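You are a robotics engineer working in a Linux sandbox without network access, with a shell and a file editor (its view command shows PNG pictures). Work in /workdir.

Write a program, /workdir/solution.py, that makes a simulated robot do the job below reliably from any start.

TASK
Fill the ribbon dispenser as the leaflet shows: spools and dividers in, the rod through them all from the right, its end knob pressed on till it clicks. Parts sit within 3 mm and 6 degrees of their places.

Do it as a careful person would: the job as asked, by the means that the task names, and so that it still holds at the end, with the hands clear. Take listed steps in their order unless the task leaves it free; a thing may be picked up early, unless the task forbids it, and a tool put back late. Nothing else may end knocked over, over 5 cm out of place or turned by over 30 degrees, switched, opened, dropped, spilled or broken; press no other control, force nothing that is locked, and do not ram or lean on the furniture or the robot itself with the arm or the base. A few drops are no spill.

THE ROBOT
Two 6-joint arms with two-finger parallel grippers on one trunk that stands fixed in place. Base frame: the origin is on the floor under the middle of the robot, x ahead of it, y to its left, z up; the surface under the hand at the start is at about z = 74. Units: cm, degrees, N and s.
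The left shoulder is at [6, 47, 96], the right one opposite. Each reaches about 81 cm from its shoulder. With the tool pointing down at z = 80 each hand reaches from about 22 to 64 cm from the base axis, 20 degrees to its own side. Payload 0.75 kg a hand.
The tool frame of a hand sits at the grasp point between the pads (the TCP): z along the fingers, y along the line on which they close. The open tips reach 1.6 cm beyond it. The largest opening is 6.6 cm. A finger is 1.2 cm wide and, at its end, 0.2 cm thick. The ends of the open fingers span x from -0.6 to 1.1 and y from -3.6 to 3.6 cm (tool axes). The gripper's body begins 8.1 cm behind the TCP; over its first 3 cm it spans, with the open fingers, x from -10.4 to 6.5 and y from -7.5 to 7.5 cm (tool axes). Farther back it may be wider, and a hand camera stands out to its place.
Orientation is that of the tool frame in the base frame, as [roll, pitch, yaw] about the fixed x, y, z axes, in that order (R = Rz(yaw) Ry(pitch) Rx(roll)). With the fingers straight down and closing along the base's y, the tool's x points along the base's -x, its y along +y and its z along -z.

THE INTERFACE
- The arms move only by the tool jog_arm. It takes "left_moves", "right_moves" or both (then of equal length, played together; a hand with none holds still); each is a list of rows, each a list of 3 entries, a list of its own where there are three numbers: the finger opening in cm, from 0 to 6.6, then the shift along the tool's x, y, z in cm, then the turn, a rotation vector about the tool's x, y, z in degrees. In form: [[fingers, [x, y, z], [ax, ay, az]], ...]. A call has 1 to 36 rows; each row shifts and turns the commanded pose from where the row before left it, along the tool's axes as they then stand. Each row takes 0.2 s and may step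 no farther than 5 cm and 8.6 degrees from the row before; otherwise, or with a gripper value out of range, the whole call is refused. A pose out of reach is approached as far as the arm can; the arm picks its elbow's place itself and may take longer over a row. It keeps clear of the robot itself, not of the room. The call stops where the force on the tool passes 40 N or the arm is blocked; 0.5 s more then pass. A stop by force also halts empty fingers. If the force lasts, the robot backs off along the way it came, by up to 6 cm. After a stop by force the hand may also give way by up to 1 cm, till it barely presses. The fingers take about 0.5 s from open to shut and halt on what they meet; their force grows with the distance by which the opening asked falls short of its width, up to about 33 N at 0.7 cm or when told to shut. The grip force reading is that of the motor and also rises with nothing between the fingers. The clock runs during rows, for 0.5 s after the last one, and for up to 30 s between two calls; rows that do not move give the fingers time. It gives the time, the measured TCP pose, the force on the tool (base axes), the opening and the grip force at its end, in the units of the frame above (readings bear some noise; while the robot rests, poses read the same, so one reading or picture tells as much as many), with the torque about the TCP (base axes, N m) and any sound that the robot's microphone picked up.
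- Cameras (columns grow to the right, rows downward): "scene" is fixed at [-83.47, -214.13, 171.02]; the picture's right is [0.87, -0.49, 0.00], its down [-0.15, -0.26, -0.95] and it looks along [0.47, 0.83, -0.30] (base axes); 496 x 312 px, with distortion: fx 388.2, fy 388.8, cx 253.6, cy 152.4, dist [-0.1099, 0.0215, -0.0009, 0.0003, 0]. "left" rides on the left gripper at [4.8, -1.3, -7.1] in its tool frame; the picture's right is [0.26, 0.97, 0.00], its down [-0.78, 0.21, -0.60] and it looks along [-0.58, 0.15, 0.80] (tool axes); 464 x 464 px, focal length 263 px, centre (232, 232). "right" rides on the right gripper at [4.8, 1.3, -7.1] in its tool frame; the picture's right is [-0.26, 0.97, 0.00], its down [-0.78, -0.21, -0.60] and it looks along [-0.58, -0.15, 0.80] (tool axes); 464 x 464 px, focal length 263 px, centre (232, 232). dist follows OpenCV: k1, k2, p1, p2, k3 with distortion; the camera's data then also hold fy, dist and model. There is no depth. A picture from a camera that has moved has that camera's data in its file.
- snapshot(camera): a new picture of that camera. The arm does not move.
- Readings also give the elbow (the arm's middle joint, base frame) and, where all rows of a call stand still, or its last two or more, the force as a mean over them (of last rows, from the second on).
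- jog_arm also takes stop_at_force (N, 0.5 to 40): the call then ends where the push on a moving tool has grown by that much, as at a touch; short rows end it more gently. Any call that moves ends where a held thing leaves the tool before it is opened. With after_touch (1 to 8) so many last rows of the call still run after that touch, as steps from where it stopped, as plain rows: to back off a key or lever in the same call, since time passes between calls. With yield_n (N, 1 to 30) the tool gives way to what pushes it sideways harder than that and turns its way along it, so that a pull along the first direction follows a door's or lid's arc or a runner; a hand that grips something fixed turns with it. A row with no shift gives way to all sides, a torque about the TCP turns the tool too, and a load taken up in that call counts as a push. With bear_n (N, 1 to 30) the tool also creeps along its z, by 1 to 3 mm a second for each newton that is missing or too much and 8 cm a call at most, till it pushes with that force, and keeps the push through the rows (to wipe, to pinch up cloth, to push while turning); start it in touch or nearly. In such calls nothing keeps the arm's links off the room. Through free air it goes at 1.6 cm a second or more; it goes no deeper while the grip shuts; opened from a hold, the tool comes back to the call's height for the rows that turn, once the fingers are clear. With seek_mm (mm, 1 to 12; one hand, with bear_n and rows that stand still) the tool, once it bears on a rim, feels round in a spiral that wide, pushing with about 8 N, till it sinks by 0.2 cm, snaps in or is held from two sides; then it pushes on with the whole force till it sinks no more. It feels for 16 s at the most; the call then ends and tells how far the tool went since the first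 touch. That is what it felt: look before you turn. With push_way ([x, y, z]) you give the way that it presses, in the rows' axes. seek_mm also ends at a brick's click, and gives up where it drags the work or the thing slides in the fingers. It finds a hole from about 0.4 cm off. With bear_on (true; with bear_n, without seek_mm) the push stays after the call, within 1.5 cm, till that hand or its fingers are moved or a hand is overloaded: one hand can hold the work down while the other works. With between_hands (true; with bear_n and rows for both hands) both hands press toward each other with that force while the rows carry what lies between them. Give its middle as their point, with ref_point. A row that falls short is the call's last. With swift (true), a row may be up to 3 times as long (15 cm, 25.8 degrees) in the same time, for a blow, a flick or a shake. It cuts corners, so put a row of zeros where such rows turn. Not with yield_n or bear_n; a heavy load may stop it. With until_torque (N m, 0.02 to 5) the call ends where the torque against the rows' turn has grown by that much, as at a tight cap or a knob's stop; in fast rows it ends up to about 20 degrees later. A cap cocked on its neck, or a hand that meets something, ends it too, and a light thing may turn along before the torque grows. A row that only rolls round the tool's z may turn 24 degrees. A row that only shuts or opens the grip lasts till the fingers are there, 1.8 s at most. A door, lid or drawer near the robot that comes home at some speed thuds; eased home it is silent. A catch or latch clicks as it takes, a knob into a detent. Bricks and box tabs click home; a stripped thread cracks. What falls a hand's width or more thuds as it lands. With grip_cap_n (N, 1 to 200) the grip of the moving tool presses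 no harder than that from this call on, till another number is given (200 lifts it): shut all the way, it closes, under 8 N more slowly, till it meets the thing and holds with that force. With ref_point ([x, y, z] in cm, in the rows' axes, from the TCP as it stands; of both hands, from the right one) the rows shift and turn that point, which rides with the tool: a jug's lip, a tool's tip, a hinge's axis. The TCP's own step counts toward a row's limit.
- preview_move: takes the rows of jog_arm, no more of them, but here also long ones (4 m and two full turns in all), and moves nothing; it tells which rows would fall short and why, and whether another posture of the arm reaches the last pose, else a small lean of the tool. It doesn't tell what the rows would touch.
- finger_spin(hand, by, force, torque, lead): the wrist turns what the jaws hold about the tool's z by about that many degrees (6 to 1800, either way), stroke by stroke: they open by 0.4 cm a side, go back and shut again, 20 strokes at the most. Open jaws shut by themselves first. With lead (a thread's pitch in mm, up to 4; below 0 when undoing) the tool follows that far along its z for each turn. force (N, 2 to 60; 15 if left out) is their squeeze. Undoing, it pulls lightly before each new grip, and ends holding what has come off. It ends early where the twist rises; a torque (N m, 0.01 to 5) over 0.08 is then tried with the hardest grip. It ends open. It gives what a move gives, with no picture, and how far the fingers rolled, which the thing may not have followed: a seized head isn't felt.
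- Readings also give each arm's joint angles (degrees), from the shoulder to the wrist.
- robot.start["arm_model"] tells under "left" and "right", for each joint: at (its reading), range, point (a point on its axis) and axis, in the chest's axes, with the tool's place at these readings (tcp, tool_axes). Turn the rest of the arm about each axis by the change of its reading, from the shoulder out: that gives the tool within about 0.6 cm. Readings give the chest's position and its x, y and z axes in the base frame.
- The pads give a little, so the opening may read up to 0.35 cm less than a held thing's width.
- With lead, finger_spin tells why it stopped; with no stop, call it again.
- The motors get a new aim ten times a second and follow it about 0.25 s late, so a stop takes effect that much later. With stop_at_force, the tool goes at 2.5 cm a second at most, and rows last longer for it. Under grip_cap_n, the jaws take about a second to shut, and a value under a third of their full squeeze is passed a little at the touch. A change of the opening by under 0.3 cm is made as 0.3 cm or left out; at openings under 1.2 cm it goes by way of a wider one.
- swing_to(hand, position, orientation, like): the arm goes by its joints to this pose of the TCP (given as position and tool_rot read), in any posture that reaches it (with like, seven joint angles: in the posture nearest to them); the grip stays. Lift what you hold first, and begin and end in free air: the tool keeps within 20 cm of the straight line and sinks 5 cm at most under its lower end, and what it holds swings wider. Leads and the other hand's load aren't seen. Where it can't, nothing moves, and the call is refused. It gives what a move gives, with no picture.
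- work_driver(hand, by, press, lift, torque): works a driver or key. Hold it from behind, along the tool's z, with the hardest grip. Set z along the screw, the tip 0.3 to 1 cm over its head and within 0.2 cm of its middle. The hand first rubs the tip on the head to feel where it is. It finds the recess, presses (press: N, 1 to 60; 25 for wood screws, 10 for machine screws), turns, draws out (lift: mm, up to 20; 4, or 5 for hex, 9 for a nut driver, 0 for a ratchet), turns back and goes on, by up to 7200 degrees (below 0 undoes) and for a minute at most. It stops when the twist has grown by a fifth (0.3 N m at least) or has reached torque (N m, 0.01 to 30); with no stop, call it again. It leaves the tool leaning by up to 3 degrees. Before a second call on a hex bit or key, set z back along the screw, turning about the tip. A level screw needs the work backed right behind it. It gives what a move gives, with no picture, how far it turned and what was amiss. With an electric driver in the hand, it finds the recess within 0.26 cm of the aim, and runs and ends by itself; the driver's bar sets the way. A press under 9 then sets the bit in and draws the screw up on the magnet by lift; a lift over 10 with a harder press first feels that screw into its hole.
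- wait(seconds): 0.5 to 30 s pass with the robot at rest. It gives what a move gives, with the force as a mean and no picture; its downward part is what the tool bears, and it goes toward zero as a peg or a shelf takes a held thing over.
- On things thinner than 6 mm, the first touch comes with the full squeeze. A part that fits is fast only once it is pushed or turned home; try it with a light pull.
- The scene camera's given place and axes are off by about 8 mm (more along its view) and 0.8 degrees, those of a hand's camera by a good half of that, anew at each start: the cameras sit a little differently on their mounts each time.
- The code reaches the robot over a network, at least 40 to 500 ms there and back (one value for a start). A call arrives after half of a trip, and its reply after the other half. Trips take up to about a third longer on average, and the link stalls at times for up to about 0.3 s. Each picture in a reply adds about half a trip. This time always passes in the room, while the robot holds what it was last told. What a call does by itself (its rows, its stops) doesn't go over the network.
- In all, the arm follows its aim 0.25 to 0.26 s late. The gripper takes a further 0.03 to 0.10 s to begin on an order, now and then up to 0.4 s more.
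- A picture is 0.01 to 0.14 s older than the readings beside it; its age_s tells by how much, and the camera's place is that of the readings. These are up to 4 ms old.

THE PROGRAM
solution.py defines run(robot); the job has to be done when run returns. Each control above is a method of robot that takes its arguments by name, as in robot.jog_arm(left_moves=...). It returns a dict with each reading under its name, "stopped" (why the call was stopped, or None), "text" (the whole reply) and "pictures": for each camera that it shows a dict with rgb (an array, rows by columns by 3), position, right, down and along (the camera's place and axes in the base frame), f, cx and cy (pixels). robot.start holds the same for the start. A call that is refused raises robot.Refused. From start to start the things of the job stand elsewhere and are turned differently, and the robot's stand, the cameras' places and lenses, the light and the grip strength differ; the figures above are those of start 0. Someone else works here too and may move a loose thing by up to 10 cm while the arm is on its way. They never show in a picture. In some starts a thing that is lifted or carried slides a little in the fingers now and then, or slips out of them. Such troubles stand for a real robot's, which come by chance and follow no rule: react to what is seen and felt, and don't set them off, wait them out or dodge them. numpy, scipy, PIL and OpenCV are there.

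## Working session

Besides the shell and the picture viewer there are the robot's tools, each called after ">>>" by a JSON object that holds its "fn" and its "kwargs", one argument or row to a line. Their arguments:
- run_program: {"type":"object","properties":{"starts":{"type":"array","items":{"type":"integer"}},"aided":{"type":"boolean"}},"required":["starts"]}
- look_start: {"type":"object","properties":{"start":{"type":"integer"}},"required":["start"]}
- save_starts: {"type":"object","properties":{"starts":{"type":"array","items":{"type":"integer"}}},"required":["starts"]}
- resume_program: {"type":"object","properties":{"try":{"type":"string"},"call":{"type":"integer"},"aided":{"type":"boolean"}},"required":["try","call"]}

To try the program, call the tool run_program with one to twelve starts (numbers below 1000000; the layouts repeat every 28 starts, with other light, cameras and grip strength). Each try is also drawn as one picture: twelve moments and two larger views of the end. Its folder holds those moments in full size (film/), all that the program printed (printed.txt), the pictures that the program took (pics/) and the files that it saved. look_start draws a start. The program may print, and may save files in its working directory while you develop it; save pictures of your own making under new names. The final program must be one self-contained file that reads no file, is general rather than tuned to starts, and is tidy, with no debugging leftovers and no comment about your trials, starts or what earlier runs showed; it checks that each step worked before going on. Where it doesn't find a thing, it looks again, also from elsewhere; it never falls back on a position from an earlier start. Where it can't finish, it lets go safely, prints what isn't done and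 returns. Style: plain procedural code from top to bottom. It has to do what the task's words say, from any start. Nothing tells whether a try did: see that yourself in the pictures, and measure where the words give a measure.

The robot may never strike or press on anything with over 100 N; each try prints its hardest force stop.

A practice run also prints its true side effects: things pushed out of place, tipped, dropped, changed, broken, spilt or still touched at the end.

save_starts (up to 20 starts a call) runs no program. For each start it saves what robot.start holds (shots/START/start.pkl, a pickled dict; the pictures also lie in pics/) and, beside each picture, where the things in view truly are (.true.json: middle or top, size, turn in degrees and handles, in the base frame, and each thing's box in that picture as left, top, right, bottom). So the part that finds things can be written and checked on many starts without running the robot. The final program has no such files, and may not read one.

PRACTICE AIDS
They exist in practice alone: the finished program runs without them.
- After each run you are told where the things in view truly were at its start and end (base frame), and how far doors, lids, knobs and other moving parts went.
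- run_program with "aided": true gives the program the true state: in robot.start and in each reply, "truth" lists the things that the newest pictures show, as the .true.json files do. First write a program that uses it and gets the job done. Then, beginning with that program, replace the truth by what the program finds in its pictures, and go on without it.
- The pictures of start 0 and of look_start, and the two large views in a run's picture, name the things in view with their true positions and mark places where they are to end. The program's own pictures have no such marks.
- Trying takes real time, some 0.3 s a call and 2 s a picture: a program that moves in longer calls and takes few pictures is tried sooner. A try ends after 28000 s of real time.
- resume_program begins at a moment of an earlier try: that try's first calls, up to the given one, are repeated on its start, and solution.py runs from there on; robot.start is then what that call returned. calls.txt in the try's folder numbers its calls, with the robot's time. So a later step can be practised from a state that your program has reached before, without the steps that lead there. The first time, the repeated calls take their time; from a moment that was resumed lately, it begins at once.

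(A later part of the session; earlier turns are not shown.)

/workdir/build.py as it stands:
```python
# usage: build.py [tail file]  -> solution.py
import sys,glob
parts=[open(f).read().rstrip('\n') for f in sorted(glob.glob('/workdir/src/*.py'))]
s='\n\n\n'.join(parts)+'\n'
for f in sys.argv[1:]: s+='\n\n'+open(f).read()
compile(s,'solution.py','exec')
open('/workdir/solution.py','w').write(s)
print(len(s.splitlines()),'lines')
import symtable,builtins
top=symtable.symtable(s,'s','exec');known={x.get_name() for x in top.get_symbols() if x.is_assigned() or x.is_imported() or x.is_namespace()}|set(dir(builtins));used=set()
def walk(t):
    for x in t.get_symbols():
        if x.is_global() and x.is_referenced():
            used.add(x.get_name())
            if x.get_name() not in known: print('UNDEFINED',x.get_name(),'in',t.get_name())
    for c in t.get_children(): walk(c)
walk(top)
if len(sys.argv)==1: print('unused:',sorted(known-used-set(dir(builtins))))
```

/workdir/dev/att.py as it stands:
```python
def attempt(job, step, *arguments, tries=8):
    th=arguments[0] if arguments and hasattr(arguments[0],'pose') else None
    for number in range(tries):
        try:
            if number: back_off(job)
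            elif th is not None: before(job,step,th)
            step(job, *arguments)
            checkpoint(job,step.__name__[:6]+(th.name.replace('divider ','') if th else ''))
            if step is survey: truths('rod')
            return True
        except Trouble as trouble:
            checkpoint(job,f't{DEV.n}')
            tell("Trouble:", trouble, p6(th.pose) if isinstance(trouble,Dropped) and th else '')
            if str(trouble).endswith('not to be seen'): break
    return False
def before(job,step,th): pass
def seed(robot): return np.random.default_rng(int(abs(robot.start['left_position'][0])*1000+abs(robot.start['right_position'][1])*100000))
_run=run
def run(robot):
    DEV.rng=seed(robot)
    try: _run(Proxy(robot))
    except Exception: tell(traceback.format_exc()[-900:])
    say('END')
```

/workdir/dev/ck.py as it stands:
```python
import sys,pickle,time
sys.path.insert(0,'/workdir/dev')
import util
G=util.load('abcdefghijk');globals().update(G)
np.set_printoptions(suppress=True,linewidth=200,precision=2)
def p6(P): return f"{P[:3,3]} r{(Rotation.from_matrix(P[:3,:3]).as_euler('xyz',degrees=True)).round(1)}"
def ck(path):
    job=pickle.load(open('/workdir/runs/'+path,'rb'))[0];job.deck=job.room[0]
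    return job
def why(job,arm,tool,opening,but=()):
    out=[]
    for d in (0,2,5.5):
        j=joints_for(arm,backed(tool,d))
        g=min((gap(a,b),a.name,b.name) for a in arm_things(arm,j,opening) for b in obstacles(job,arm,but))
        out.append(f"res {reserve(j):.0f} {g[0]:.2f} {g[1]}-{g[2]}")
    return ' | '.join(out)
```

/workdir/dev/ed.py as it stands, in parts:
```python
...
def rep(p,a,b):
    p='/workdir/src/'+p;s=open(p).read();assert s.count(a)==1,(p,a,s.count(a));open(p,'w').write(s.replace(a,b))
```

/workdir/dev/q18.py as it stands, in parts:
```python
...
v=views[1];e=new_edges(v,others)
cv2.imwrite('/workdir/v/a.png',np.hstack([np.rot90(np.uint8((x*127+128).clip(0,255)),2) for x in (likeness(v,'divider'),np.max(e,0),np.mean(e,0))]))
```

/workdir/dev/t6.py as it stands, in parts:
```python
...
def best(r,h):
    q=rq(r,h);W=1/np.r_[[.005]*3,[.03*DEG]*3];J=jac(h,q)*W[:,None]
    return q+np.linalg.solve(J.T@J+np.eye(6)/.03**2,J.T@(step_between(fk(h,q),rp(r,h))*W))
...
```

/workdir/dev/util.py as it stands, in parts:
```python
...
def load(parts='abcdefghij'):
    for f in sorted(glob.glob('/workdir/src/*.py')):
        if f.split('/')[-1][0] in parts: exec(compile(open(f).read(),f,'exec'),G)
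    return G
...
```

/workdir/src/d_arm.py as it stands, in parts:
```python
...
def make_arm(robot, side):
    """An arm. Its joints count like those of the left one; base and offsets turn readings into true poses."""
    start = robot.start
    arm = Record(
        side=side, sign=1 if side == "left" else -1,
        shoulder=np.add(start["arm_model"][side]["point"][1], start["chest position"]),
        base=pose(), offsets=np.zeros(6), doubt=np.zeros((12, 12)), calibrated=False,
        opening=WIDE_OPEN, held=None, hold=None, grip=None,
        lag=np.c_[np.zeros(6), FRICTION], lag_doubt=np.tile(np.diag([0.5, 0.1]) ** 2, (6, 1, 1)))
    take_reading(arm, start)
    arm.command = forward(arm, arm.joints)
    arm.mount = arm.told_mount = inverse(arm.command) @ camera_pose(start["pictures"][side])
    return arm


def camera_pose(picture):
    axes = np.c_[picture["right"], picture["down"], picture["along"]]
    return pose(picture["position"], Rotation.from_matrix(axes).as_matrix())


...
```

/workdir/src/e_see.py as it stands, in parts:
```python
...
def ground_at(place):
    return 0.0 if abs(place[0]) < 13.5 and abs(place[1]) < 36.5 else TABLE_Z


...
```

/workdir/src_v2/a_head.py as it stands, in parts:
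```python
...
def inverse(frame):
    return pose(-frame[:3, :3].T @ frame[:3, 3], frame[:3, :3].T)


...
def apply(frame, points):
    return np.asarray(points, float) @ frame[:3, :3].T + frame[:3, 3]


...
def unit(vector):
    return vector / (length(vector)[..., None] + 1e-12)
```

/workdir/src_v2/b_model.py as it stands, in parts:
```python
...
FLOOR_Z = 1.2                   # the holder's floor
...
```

```bash
cd /workdir/dev && cat > q19.py <<'E'
from ck import *
import glob,json,os
tiles=[];done={}
for ckp in sorted(glob.glob('/workdir/runs/02[0-9]*/ck_survey.pkl')):
    d=os.path.dirname(ckp);s=int(d.split('start')[1])
    job=pickle.load(open(ckp,'rb'))[0]
    if s%28 in done or 'leaflet' not in job.things: continue
    L=inverse(job.left.base)@job.things['leaflet'].pose
    up=unit(np.array([13.2,0,26.6]));u,v=np.meshgrid(np.linspace(21,-21,330),np.linspace(17,0,130))
    P=apply(L,(u[...,None]*Y+0.3*Z+v[...,None]*up).reshape(-1,3));best=0,None
    for f in sorted(glob.glob(d+'/pics/*_left.json')+glob.glob(d+'/pics/*_right.json'))[:70]:
        c=json.load(open(f));im=None
        if 'position' not in c: continue
        loc=apply(inverse(camera_pose(c)),P);px=(loc[:,:2]/loc[:,2:].clip(.1)*c['f']+[c['cx'],c['cy']]).astype(np.float32).reshape(130,330,2)
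        im=cv2.remap(cv2.imread(f[:-5]+'.png'),px[...,0],px[...,1],cv2.INTER_LINEAR)
        sc=(im[:,220:].min(2)>110).mean()*min(1,np.ptp(px[60,220:,0])/110)
        if sc>best[0]: best=sc,im
    done[s%28]=1;im=best[1][:,165:].copy();cv2.putText(im,str(s%28),(2,14),0,.5,(0,0,255),1);tiles.append(im)
print(sorted(done))
while len(tiles)%7: tiles.append(0*tiles[0])
cv2.imwrite('/workdir/v/a.png',np.vstack([np.hstack(tiles[i:i+7]) for i in range(0,len(tiles),7)]))
E
python3 q19.py
```

```text
[2, 4, 5, 6, 7, 8, 9, 10, 11, 12, 13, 18, 24, 25, 26]
```

View /workdir/v/a.png

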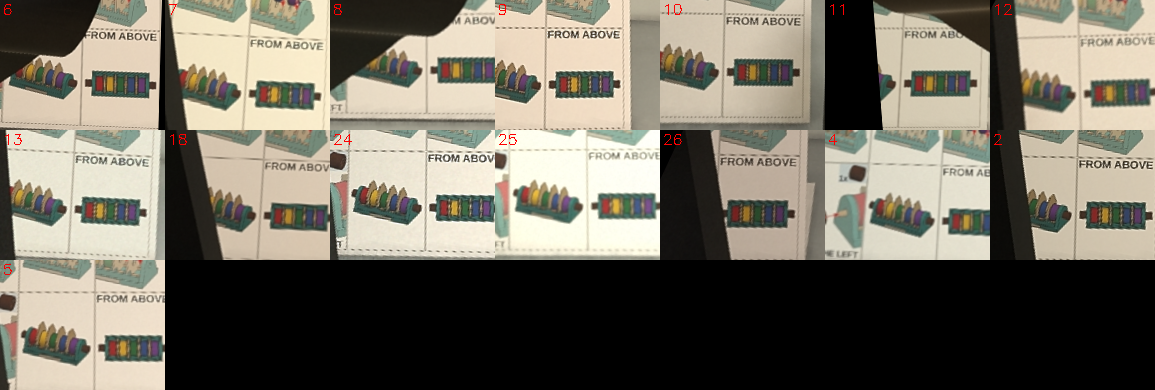

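```bash
cd /workdir && rm -rf src_v3 && cp -r src src_v3 && python3 build.py && awk 'length>120{print FILENAME":"FNR": "length": "$0}' src/*.py; python3 -m pyflakes solution.py 2>&1 | head; sed -n '/^def divider_guesses/,/^def stands_out/p' src/e_see.py; sed -n '/^def seek/,$p' src/e_see.py
```

```text
2132 lines
unused: ['run']
src/f_hand.py:201: 122:             cost = 1.2 * abs(closing[2]) + 2 * (approach[2] + 1) ** 2 + abs(tilt - 90) / 100 + 0.3 * (abs(tilt - 90) > 45)
python3.13: No module named pyflakes
def divider_guesses(divider, view, others, spot):
    """Likely poses of a divider that stands, leans or lies near a spot, from its outline and its wood."""
    corners = plate(DIVIDER_OUTLINE, 0) - DIVIDER_MIDDLE
    sides = list(zip(corners, np.roll(corners, 1, axis=0), (6, 8, 6, 5, 3, 5)))
    runs = np.array([(end - start) / count for start, end, count in sides for _ in range(count)])
    rim = np.array([start + (end - start) * (k + 0.5) / count for start, end, count in sides for k in range(count)])
    span = np.arange(-12, 12.1, 0.5)
    places = [(x, y, z) for x, y in product(spot[0] + span, spot[1] + span)
              for z in ((FLOOR_Z, 2.2) if abs(x) < 3.5 and abs(y) < 8 else (ground_at((x, y)),))]
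    places = np.array(places)
    edges, wood = new_edges(view, others), np.minimum(likeness(view, "divider"), 0)
    found = []
    tips = [(90, 0), *product((77, 60, 42, 22), (0, 90, 120, 180, 240, 270)), *product([0], range(0, 181, 10))]
    for (lean, spin), yaw in product(tips, range(0, 360, 10)):
        axes = turn(Z, yaw) @ turn(X, lean) @ turn(Y, spin)
        points = rim @ axes.T
        middles = places + (0.2 - points[:, 2].min()) * Z
        steps = np.diff(project(view, middles.mean(0) + [points, points + runs @ axes.T])[0], axis=0)[0]
        ways = np.round(np.arctan2(steps[:, 0], -steps[:, 1]) * 8 / np.pi).astype(int) % 8
        pixels = project(view, points[:, None] + middles)[0].clip(-9, 9999)
        score = sum(length(steps[ways == way]) @ sample(edges[way], pixels[ways == way]) for way in set(ways))
        score += length(steps[::3]) @ sample(wood, 0.7 * pixels[::3] + 0.3 * pixels.mean(0)) * 2
        score[np.abs(unit(middles - view.pose[:3, 3]) @ axes[:, 1]) < 0.3] = -np.inf
        found.append((score.max(), pose(middles[score.argmax()] - axes @ DIVIDER_MIDDLE, axes)))
    guesses = []
    for score, where in sorted(found, key=lambda hit: -hit[0])[:80]:
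        outline = apply(where, plate(DIVIDER_OUTLINE, 0))
        if all(length(outline[:, None] - other).min(1).max() > 1.3 for _, other in guesses):
            guesses.append((where, outline))
    return [where for where, _ in guesses[:6]]


def stands_out(job, divider, views):
def seek(job, thing):
    """Look for a thing at one spot after another, first where it was last, till a close look bears it out."""
    last = centre_of(thing)[:2]
    for x, y in (last, *sorted(SEARCH_SPOTS, key=lambda spot: length(spot - last))):
        use_left = y > -12 and not job.left.held or job.right.held
        arm, other = (job.left, job.right) if use_left else (job.right, job.left)
        if not other.held:
            park(job, other)
        spot = off_deck(job, (x, y, 1.5), 3)
        for distance in (31, 23, 23):
            views, known = look_round(job, arm, spot, distance), not thing.lost
            if not find(job, thing, views, spot):
                break
            if known and length(centre_of(thing) - spot) < 1.5:
                if thing.name == "knob":
                    face_hole(thing, views)
                return
            spot = centre_of(thing)
        thing.lost = True
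    raise Trouble(f"the {thing.name} is not to be seen")
```

```bash
cd /workdir/dev && python3 - <<'E'
from ed import *
rep('f_hand.py','''            cost = 1.2 * abs(closing[2]) + 2 * (approach[2] + 1) ** 2 + abs(tilt - 90) / 100 + 0.3 * (abs(tilt - 90) > 45)
''','''            cost = 1.2 * abs(closing[2]) + 2 * (approach[2] + 1) ** 2
            cost += abs(tilt - 90) / 100 + 0.3 * (abs(tilt - 90) > 45)
''')
rep('e_see.py','''    places = [(x, y, z) for x, y in product(spot[0] + span, spot[1] + span)
              for z in ((FLOOR_Z, 2.2) if abs(x) < 3.5 and abs(y) < 8 else (ground_at((x, y)),))]
    places = np.array(places)
''','''    places = np.array([(x, y, z) for x, y in product(spot[0] + span, spot[1] + span)
                       for z in ((FLOOR_Z, 2.2) if abs(x) < 3.5 and abs(y) < 8 else (ground_at((x, y)),))])
''')
E
cd ..; python3 build.py dev/hooks.py dev/att.py
```

```text
2258 lines
```

>>> {"fn": "run_program", "kwargs": {
  "starts": [98,99,100,101,103,104,105,106,107,111]
}}

```text
start 98: the program ran to its end; ended at 924 s after 407 calls; force stops 0; side effects: none; picture: runs/032_start98/film.png
truly, at the start (base frame, cm): red satin spool middle [56.2, 24.5, 76.5], turned 177.0 degrees; yellow satin spool middle [38.8, 37.4, 77.4], turned -172.0 degrees; green satin spool middle [52.4, 12.5, 77.4], turned 154.0 degrees; blue satin spool middle [51.9, 32.3, 77.4], turned -72.0 degrees; purple satin spool middle [40.2, 22.7, 77.4], turned -13.0 degrees; spool divider middle [50.5, -11.2, 78.8], turned -90.0 degrees; spool divider middle [50.5, -15.7, 78.8], turned -90.0 degrees; spool divider middle [50.5, -20.2, 78.8], turned -90.0 degrees; spool divider middle [50.5, -24.7, 78.8], turned -90.0 degrees; spool rod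 middle [32.6, -17.8, 76.9], turned -180.0 degrees; end knob middle [34.7, 19.3, 76.3], turned -90.0 degrees; ribbon holder middle [41.7, 3.8, 78.1], turned -90.0 degrees; ribbon dispenser board middle [41.7, 3.8, 75.5], turned -90.0 degrees; leaflet middle [74.1, -5.2, 87.3], turned -101.0 degrees
truly, at the end (base frame, cm): red satin spool middle [41.8, 10.2, 78.8], turned 90.0 degrees; yellow satin spool middle [41.8, 7.0, 78.8], turned 90.0 degrees; green satin spool middle [41.8, 3.8, 78.8], turned 90.0 degrees; blue satin spool middle [41.8, 0.7, 78.8], turned -90.0 degrees; purple satin spool middle [41.8, -2.4, 78.8], turned -90.0 degrees; spool divider middle [41.9, 8.7, 80.0], turned 90.0 degrees; spool divider middle [41.8, 5.5, 80.0], turned 90.0 degrees; spool divider middle [41.8, 2.3, 80.0], turned 90.0 degrees; spool divider middle [41.8, -0.9, 80.0], turned 90.0 degrees; spool rod middle [41.8, 3.6, 78.7], turned 180.0 degrees; end knob middle [41.8, 13.7, 78.7], turned 0.0 degrees; ribbon holder middle [41.8, 3.9, 78.1], turned -90.0 degrees; ribbon dispenser board middle [41.7, 3.8, 75.5], turned -90.0 degrees
The dispenser is filled.

start 99: the program ran to its end; ended at 701 s after 371 calls; force stops 0; side effects: none; picture: runs/032_start99/film.png
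truly, at the start (base frame, cm): red satin spool middle [49.4, 24.8, 77.4], turned 148.0 degrees; yellow satin spool middle [33.7, 35.8, 77.6], turned -90.0 degrees; green satin spool middle [52.3, 14.8, 76.5], turned 174.0 degrees; blue satin spool middle [53.0, 39.7, 76.5], turned -28.0 degrees; purple satin spool middle [37.7, 22.3, 77.4], turned 53.0 degrees; spool divider middle [45.5, -11.2, 78.8], turned -90.0 degrees; spool divider middle [45.5, -15.7, 78.8], turned -90.0 degrees; spool divider middle [45.5, -20.2, 78.8], turned -90.0 degrees; spool divider middle [45.5, -24.7, 78.8], turned -90.0 degrees; spool rod middle [27.6, -17.8, 76.9], turned -180.0 degrees; end knob middle [29.7, 19.3, 76.3], turned -90.0 degrees; ribbon holder middle [36.7, 3.8, 78.1], turned -90.0 degrees; ribbon dispenser board middle [36.7, 3.8, 75.5], turned -90.0 degrees; leaflet middle [69.6, -0.9, 87.3], turned -89.0 degrees
truly, at the end (base frame, cm): red satin spool middle [36.9, 10.3, 78.8], turned 90.0 degrees; yellow satin spool middle [36.9, 7.2, 78.8], turned -90.0 degrees; green satin spool middle [36.9, 4.0, 78.8], turned 90.0 degrees; blue satin spool middle [36.9, 0.9, 78.8], turned -90.0 degrees; purple satin spool middle [36.9, -2.6, 78.8], turned 90.0 degrees; spool divider middle [36.8, 8.8, 80.0], turned 90.0 degrees; spool divider middle [36.9, 5.6, 80.0], turned 90.0 degrees; spool divider middle [36.9, 2.3, 80.0], turned 90.0 degrees; spool divider middle [36.9, -0.8, 80.0], turned 90.0 degrees; spool rod middle [36.8, 3.6, 78.7], turned -180.0 degrees; end knob middle [36.8, 13.8, 78.7], turned 180.0 degrees; ribbon holder middle [36.9, 3.9, 78.1], turned -90.0 degrees; ribbon dispenser board middle [36.8, 3.9, 75.5], turned -90.0 degrees
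The dispenser is filled.

start 100: the program ran to its end; ended at 712 s after 401 calls; force stops 0; side effects: none; picture: runs/032_start100/film.png
truly, at the start (base frame, cm): red satin spool middle [49.2, 37.8, 77.6], turned -90.0 degrees; yellow satin spool middle [38.7, 45.8, 77.6], turned -90.0 degrees; green satin spool middle [58.4, 28.7, 76.5], turned 21.0 degrees; blue satin spool middle [59.5, 44.4, 76.5], turned -3.0 degrees; purple satin spool middle [40.1, 31.2, 77.4], turned -92.0 degrees; spool divider middle [50.5, -1.2, 78.8], turned -90.0 degrees; spool divider middle [50.5, -5.7, 78.8], turned -90.0 degrees; spool divider middle [50.5, -10.2, 78.8], turned -90.0 degrees; spool divider middle [50.5, -14.7, 78.8], turned -90.0 degrees; spool rod middle [32.6, -7.8, 76.9], turned -180.0 degrees; end knob middle [34.7, 29.3, 76.3], turned -90.0 degrees; ribbon holder middle [41.7, 13.8, 78.1], turned -90.0 degrees; ribbon dispenser board middle [41.7, 13.8, 75.5], turned -90.0 degrees
truly, at the end (base frame, cm): red satin spool middle [42.0, 20.2, 78.8], turned -90.0 degrees; yellow satin spool middle [42.0, 17.0, 78.8], turned -90.0 degrees; green satin spool middle [42.0, 13.6, 78.8], turned -90.0 degrees; blue satin spool middle [42.0, 10.6, 78.8], turned -90.0 degrees; purple satin spool middle [42.0, 7.5, 78.8], turned -90.0 degrees; spool divider middle [42.1, 18.6, 80.0], turned 90.0 degrees; spool divider middle [42.1, 15.4, 80.0], turned 90.0 degrees; spool divider middle [42.1, 12.2, 80.0], turned 90.0 degrees; spool divider middle [42.0, 9.0, 80.0], turned 90.0 degrees; spool rod middle [42.0, 13.5, 78.7], turned 180.0 degrees; end knob middle [42.1, 23.6, 78.7], turned 0.0 degrees; ribbon holder middle [42.0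, 13.8, 78.1], turned -90.0 degrees; ribbon dispenser board middle [42.0, 13.7, 75.5], turned -90.0 degrees
[197] Trouble: something is in the way of the left hand 
The dispenser is filled.

start 101: the program ran to its end; ended at 720 s after 407 calls; force stops 0; side effects: none; picture: runs/032_start101/film.png
truly, at the start (base frame, cm): red satin spool middle [59.5, 33.1, 76.5], turned -71.0 degrees; yellow satin spool middle [38.7, 35.8, 77.6], turned -90.0 degrees; green satin spool middle [58.5, 21.1, 76.5], turned -80.0 degrees; blue satin spool middle [53.5, 38.2, 77.4], turned 34.0 degrees; purple satin spool middle [43.9, 26.3, 77.4], turned 116.0 degrees; spool divider middle [50.5, -11.2, 78.8], turned -90.0 degrees; spool divider middle [50.5, -15.7, 78.8], turned -90.0 degrees; spool divider middle [50.5, -20.2, 78.8], turned -90.0 degrees; spool divider middle [50.5, -24.7, 78.8], turned -90.0 degrees; spool rod middle [32.6, -17.8, 76.9], turned -180.0 degrees; end knob middle [34.7, 19.3, 76.3], turned -90.0 degrees; ribbon holder middle [41.7, 3.8, 78.1], turned -90.0 degrees; ribbon dispenser board middle [41.7, 3.8, 75.5], turned -90.0 degrees; leaflet middle [71.5, -4.4, 87.3], turned -83.0 degrees
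truly, at the end (base frame, cm): red satin spool middle [41.8, 10.3, 78.8], turned -90.0 degrees; yellow satin spool middle [41.8, 7.1, 78.8], turned -90.0 degrees; green satin spool middle [41.8, 3.9, 78.8], turned -90.0 degrees; blue satin spool middle [41.8, 0.7, 78.8], turned -90.0 degrees; purple satin spool middle [41.8, -2.4, 78.8], turned 90.0 degrees; spool divider middle [41.8, 8.8, 80.0], turned 90.0 degrees; spool divider middle [41.8, 5.5, 80.0], turned 90.0 degrees; spool divider middle [41.8, 2.3, 80.0], turned 90.0 degrees; spool divider middle [41.8, -0.8, 80.0], turned 90.0 degrees; spool rod middle [41.8, 3.6, 78.7], turned -180.0 degrees; end knob middle [41.8, 13.7, 78.7], turned 0.0 degrees; ribbon holder middle [41.8, 3.9, 78.1], turned -90.0 degrees; ribbon dispenser board middle [41.7, 3.8, 75.5], turned -90.0 degrees; leaflet middle [71.5, -4.4, 87.3], turned -83.0 degrees
The dispenser is filled.

start 103: the program ran to its end; ended at 769 s after 384 calls; force stops 0; side effects: none; picture: runs/032_start103/film.png
truly, at the start (base frame, cm): red satin spool middle [44.2, 37.8, 77.6], turned -90.0 degrees; yellow satin spool middle [33.7, 45.8, 77.6], turned -90.0 degrees; green satin spool middle [64.1, 31.2, 76.5], turned 91.0 degrees; blue satin spool middle [53.1, 44.4, 76.5], turned 101.0 degrees; purple satin spool middle [37.6, 32.6, 77.4], turned 147.0 degrees; spool divider middle [45.5, -1.2, 78.8], turned -90.0 degrees; spool divider middle [45.5, -5.7, 78.8], turned -90.0 degrees; spool divider middle [45.5, -10.2, 78.8], turned -90.0 degrees; spool divider middle [45.5, -14.7, 78.8], turned -90.0 degrees; spool rod middle [27.6, -7.8, 76.9], turned -180.0 degrees; end knob middle [29.7, 29.3, 76.3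], turned -90.0 degrees; ribbon holder middle [36.7, 13.8, 78.1], turned -90.0 degrees; ribbon dispenser board middle [36.7, 13.8, 75.5], turned -90.0 degrees; leaflet middle [72.8, 4.0, 87.3], turned -101.0 degrees
truly, at the end (base frame, cm): red satin spool middle [36.8, 20.2, 78.8], turned -90.0 degrees; yellow satin spool middle [36.8, 17.0, 78.8], turned -90.0 degrees; green satin spool middle [36.8, 14.0, 78.8], turned 90.0 degrees; blue satin spool middle [36.7, 10.7, 78.8], turned 90.0 degrees; purple satin spool middle [36.7, 7.4, 78.8], turned 90.0 degrees; spool divider middle [36.8, 18.6, 80.0], turned 90.0 degrees; spool divider middle [36.8, 15.5, 80.0], turned 90.0 degrees; spool divider middle [36.7, 12.3, 80.0], turned 90.0 degrees; spool divider middle [36.8, 9.1, 80.0], turned 89.0 degrees; spool rod middle [36.8, 13.6, 78.7], turned 180.0 degrees; end knob middle [36.8, 23.7, 78.7], turned 0.0 degrees; ribbon holder middle [36.8, 13.9, 78.1], turned -90.0 degrees; ribbon dispenser board middle [36.7, 13.8, 75.5], turned -90.0 degrees
The dispenser is filled.

start 104: the program ran to its end; ended at 750 s after 396 calls; force stops 0; side effects: none; picture: runs/032_start104/film.png
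truly, at the start (base frame, cm): red satin spool middle [47.8, 26.4, 77.4], turned -30.0 degrees; yellow satin spool middle [33.7, 35.8, 77.6], turned -90.0 degrees; green satin spool middle [53.1, 17.8, 76.5], turned 84.0 degrees; blue satin spool middle [48.5, 33.0, 77.4], turned -125.0 degrees; purple satin spool middle [37.0, 23.3, 77.4], turned -55.0 degrees; spool divider middle [45.5, -11.2, 78.8], turned -90.0 degrees; spool divider middle [45.5, -15.7, 78.8], turned -90.0 degrees; spool divider middle [45.5, -20.2, 78.8], turned -90.0 degrees; spool divider middle [45.5, -24.7, 78.8], turned -90.0 degrees; spool rod middle [27.6, -17.8, 76.9], turned -180.0 degrees; end knob middle [29.7, 19.3, 76.3], turned -90.0 degrees; ribbon holder middle [36.7, 3.8, 78.1], turned -90.0 degrees; ribbon dispenser board middle [36.7, 3.8, 75.5], turned -90.0 degrees
truly, at the end (base frame, cm): red satin spool middle [36.9, 10.5, 78.8], turned -90.0 degrees; yellow satin spool middle [36.9, 7.0, 78.8], turned -90.0 degrees; green satin spool middle [36.9, 4.0, 78.8], turned 90.0 degrees; blue satin spool middle [36.9, 0.8, 78.8], turned -90.0 degrees; purple satin spool middle [36.9, -2.4, 78.8], turned -90.0 degrees; spool divider middle [36.9, 8.9, 80.0], turned 90.0 degrees; spool divider middle [37.0, 5.6, 80.0], turned 90.0 degrees; spool divider middle [37.0, 2.4, 80.0], turned 90.0 degrees; spool divider middle [37.0, -0.8, 80.0], turned 90.0 degrees; spool rod middle [36.9, 3.7, 78.7], turned -180.0 degrees; end knob middle [36.9, 13.8, 78.7], turned 0.0 degrees; ribbon holder middle [36.9, 4.0, 78.1], turned -90.0 degrees; ribbon dispenser board middle [36.8, 4.0, 75.5], turned -90.0 degrees
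The dispenser is filled.

start 105: the program ran to its end; ended at 795 s after 406 calls; force stops 0; side effects: none; picture: runs/032_start105/film.png
truly, at the start (base frame, cm): red satin spool middle [58.9, 29.8, 77.4], turned -101.0 degrees; yellow satin spool middle [43.7, 35.8, 77.6], turned -90.0 degrees; green satin spool middle [57.8, 17.4, 77.4], turned -13.0 degrees; blue satin spool middle [55.9, 44.4, 75.1], turned -113.0 degrees; purple satin spool middle [42.1, 24.6, 77.4], turned -80.0 degrees; spool divider middle [55.5, -11.2, 78.8], turned -90.0 degrees; spool divider middle [55.5, -15.7, 78.8], turned -90.0 degrees; spool divider middle [55.5, -20.2, 78.8], turned -90.0 degrees; spool divider middle [55.5, -24.7, 78.8], turned -90.0 degrees; spool rod middle [37.6, -17.8, 76.9], turned -180.0 degrees; end knob middle [39.7, 19.3, 76.3], turned -90.0 degrees; ribbon holder middle [46.7, 3.8, 78.1], turned -90.0 degrees; ribbon dispenser board middle [46.7, 3.8, 75.5], turned -90.0 degrees; leaflet middle [79.4, 8.1, 87.3], turned -100.0 degrees
truly, at the end (base frame, cm): red satin spool middle [46.8, 10.4, 78.8], turned -90.0 degrees; yellow satin spool middle [46.8, 7.2, 78.8], turned -90.0 degrees; green satin spool middle [46.8, 3.8, 78.8], turned -90.0 degrees; blue satin spool middle [46.8, 0.8, 78.8], turned -90.0 degrees; purple satin spool middle [46.8, -2.4, 78.8], turned -90.0 degrees; spool divider middle [46.8, 8.7, 80.0], turned 90.0 degrees; spool divider middle [46.9, 5.6, 80.0], turned 90.0 degrees; spool divider middle [46.9, 2.3, 80.0], turned 90.0 degrees; spool divider middle [46.9, -0.8, 80.0], turned 90.0 degrees; spool rod middle [46.8, 3.6, 78.7], turned -180.0 degrees; end knob middle [46.8, 13.7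, 78.7], turned 0.0 degrees; ribbon holder middle [46.8, 3.9, 78.1], turned -90.0 degrees; ribbon dispenser board middle [46.7, 3.8, 75.5], turned -90.0 degrees
The dispenser is filled.

start 106: the program ran to its end; ended at 854 s after 403 calls; force stops 0; side effects: none; picture: runs/032_start106/film.png
truly, at the start (base frame, cm): red satin spool middle [44.2, 32.8, 77.6], turned -90.0 degrees; yellow satin spool middle [31.4, 37.0, 77.4], turned -109.0 degrees; green satin spool middle [52.2, 29.5, 76.5], turned -24.0 degrees; blue satin spool middle [53.5, 38.4, 76.5], turned 23.0 degrees; purple satin spool middle [33.7, 32.8, 77.6], turned -90.0 degrees; spool divider middle [45.5, -6.2, 78.8], turned -90.0 degrees; spool divider middle [45.5, -10.7, 78.8], turned -90.0 degrees; spool divider middle [45.5, -15.2, 78.8], turned -90.0 degrees; spool divider middle [45.5, -19.7, 78.8], turned -90.0 degrees; spool rod middle [27.6, -12.8, 76.9], turned -180.0 degrees; end knob middle [29.7, 24.3, 76.3], turned -90.0 degrees; ribbon holder middle [36.7, 8.8, 78.1], turned -90.0 degrees; ribbon dispenser board middle [36.7, 8.8, 75.5], turned -90.0 degrees; leaflet middle [70.8, 0.9, 87.3], turned -74.0 degrees
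truly, at the end (base frame, cm): red satin spool middle [36.6, 15.3, 78.8], turned -90.0 degrees; yellow satin spool middle [36.7, 12.2, 78.8], turned -90.0 degrees; green satin spool middle [36.7, 8.9, 78.8], turned -90.0 degrees; blue satin spool middle [36.7, 5.6, 78.8], turned -90.0 degrees; purple satin spool middle [36.7, 2.7, 78.8], turned -90.0 degrees; spool divider middle [36.7, 13.8, 80.0], turned 90.0 degrees; spool divider middle [36.7, 10.6, 80.0], turned 90.0 degrees; spool divider middle [36.7, 7.4, 80.0], turned 90.0 degrees; spool divider middle [36.7, 4.2, 80.0], turned 90.0 degrees; spool rod middle [36.7, 8.7, 78.7], turned -180.0 degrees; end knob middle [36.6, 18.8, 78.7], turned 1.0 degrees; ribbon holder middle [36.7, 9.0, 78.1], turned -90.0 degrees; ribbon dispenser board middle [36.7, 8.9, 75.5], turned -90.0 degrees
The dispenser is filled.

start 107: the program ran to its end; ended at 772 s after 445 calls; force stops 0; side effects: none; picture: runs/032_start107/film.png
truly, at the start (base frame, cm): red satin spool middle [52.7, 30.2, 77.4], turned -114.0 degrees; yellow satin spool middle [38.7, 35.8, 77.6], turned -90.0 degrees; green satin spool middle [70.4, 19.2, 76.5], turned 99.0 degrees; blue satin spool middle [56.1, 43.0, 75.1], turned 99.0 degrees; purple satin spool middle [38.7, 27.8, 77.6], turned -90.0 degrees; spool divider middle [50.5, -11.2, 78.8], turned -90.0 degrees; spool divider middle [50.5, -15.7, 78.8], turned -90.0 degrees; spool divider middle [50.5, -20.2, 78.8], turned -90.0 degrees; spool divider middle [50.5, -24.7, 78.8], turned -90.0 degrees; spool rod middle [32.6, -17.8, 76.9], turned -180.0 degrees; end knob middle [34.7, 19.3, 76.3], turned -90.0 degrees; ribbon holder middle [41.7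, 3.8, 78.1], turned -90.0 degrees; ribbon dispenser board middle [41.7, 3.8, 75.5], turned -90.0 degrees
truly, at the end (base frame, cm): red satin spool middle [41.8, 10.2, 78.8], turned -90.0 degrees; yellow satin spool middle [41.8, 7.0, 78.8], turned -90.0 degrees; green satin spool middle [41.8, 3.7, 78.8], turned 90.0 degrees; blue satin spool middle [41.8, 0.5, 78.8], turned -90.0 degrees; purple satin spool middle [41.8, -2.5, 78.8], turned -90.0 degrees; spool divider middle [41.7, 8.6, 80.0], turned 90.0 degrees; spool divider middle [41.8, 5.5, 80.0], turned 90.0 degrees; spool divider middle [41.9, 2.2, 80.0], turned 90.0 degrees; spool divider middle [41.9, -0.9, 80.0], turned 90.0 degrees; spool rod middle [41.8, 3.6, 78.7], turned -180.0 degrees; end knob middle [41.8, 13.7, 78.7], turned 180.0 degrees; ribbon holder middle [41.8, 3.9, 78.1], turned -90.0 degrees; ribbon dispenser board middle [41.7, 3.8, 75.5], turned -90.0 degrees; leaflet middle [70.7, -9.1, 87.3], turned -77.0 degrees
[190] Trouble: the divider 4 does not go into its slot 
The dispenser is filled.

start 111: the program ran to its end; ended at 843 s after 414 calls; force stops 0; side effects: none; picture: runs/032_start111/film.png
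truly, at the start (base frame, cm): red satin spool middle [54.4, 22.4, 77.4], turned 76.0 degrees; yellow satin spool middle [34.8, 44.5, 75.1], turned 50.0 degrees; green satin spool middle [53.7, 16.8, 77.4], turned -137.0 degrees; blue satin spool middle [51.7, 39.6, 77.4], turned 100.0 degrees; purple satin spool middle [39.2, 31.8, 77.4], turned -130.0 degrees; spool divider middle [50.5, -11.2, 78.8], turned -90.0 degrees; spool divider middle [50.5, -15.7, 78.8], turned -90.0 degrees; spool divider middle [50.5, -20.2, 78.8], turned -90.0 degrees; spool divider middle [50.5, -24.7, 78.8], turned -90.0 degrees; spool rod middle [32.6, -17.8, 76.9], turned -180.0 degrees; end knob middle [34.7, 19.3, 76.3], turned -90.0 degrees; ribbon holder middle [41.7, 3.8, 78.1], turned -90.0 degrees; ribbon dispenser board middle [41.7, 3.8, 75.5], turned -90.0 degrees; leaflet middle [71.4, 5.0, 87.3], turned -86.0 degrees
truly, at the end (base frame, cm): red satin spool middle [41.8, 10.3, 78.8], turned 90.0 degrees; yellow satin spool middle [41.8, 7.2, 78.8], turned 90.0 degrees; green satin spool middle [41.8, 4.1, 78.8], turned -90.0 degrees; blue satin spool middle [41.8, 0.9, 78.8], turned 90.0 degrees; purple satin spool middle [41.8, -2.2, 78.8], turned -90.0 degrees; spool divider middle [41.9, 8.9, 80.0], turned 90.0 degrees; spool divider middle [41.9, 5.7, 80.0], turned 90.0 degrees; spool divider middle [41.9, 2.5, 80.0], turned 90.0 degrees; spool divider middle [41.9, -0.7, 80.0], turned 90.0 degrees; spool rod middle [41.9, 3.7, 78.7], turned -180.0 degrees; end knob middle [41.8, 13.9, 78.7], turned 0.0 degrees; ribbon holder middle [41.8, 4.0, 78.1], turned -90.0 degrees; ribbon dispenser board middle [41.8, 4.0, 75.5], turned -90.0 degrees
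The dispenser is filled.
```

```bash
cd /workdir && python3 build.py && wc -l solution.py && head -60 solution.py && grep -n "open(\|pickle\|truth\|imwrite\|\.save(" solution.py | head; md5sum solution.py
```

```text
2132 lines
unused: ['run']
2132 solution.py
"""Fill the ribbon dispenser: four dividers, five spools, the rod and its end knob.

All places are in the board's frame: origin under the middle of the holder, on top of the
board, x ahead, y to the left, z up, in cm. The hand cameras are located against a model of
the kit in every picture, and that corrects what the arms read.
"""
from functools import lru_cache
from itertools import product
from types import SimpleNamespace as Record

import cv2
import numpy as np
from scipy.spatial import ConvexHull
from scipy.spatial.transform import Rotation

DEG = np.pi / 180
X, Y, Z = np.eye(3)


class Trouble(Exception):
    """A step that has not worked."""


class Dropped(Trouble):
    """A thing has left the fingers."""


# ---------------------------------------------------------------- poses

def turn(axis, degrees):
    return cv2.Rodrigues(np.asarray(axis, float) * (degrees * DEG))[0]


def pose(place=(0, 0, 0), axes=np.eye(3)):
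    result = np.eye(4)
    result[:3, :3], result[:3, 3] = axes, place
    return result


def inverse(frame):
    return pose(-frame[:3, :3].T @ frame[:3, 3], frame[:3, :3].T)


def about_face(frame):
    """The same place, turned half round its own z."""
    return frame * [-1, -1, 1, 1]


def apply(frame, points):
    return np.asarray(points, float) @ frame[:3, :3].T + frame[:3, 3]


def shifted(frame, by):
    return pose(by) @ frame


def step_pose(step):
    """The pose made by a shift and a rotation vector (radians)."""
    return pose(step[:3], Rotation.from_rotvec(step[3:]).as_matrix())

e5ea764e89f240194becbbc59d0aa8d7  solution.py
```

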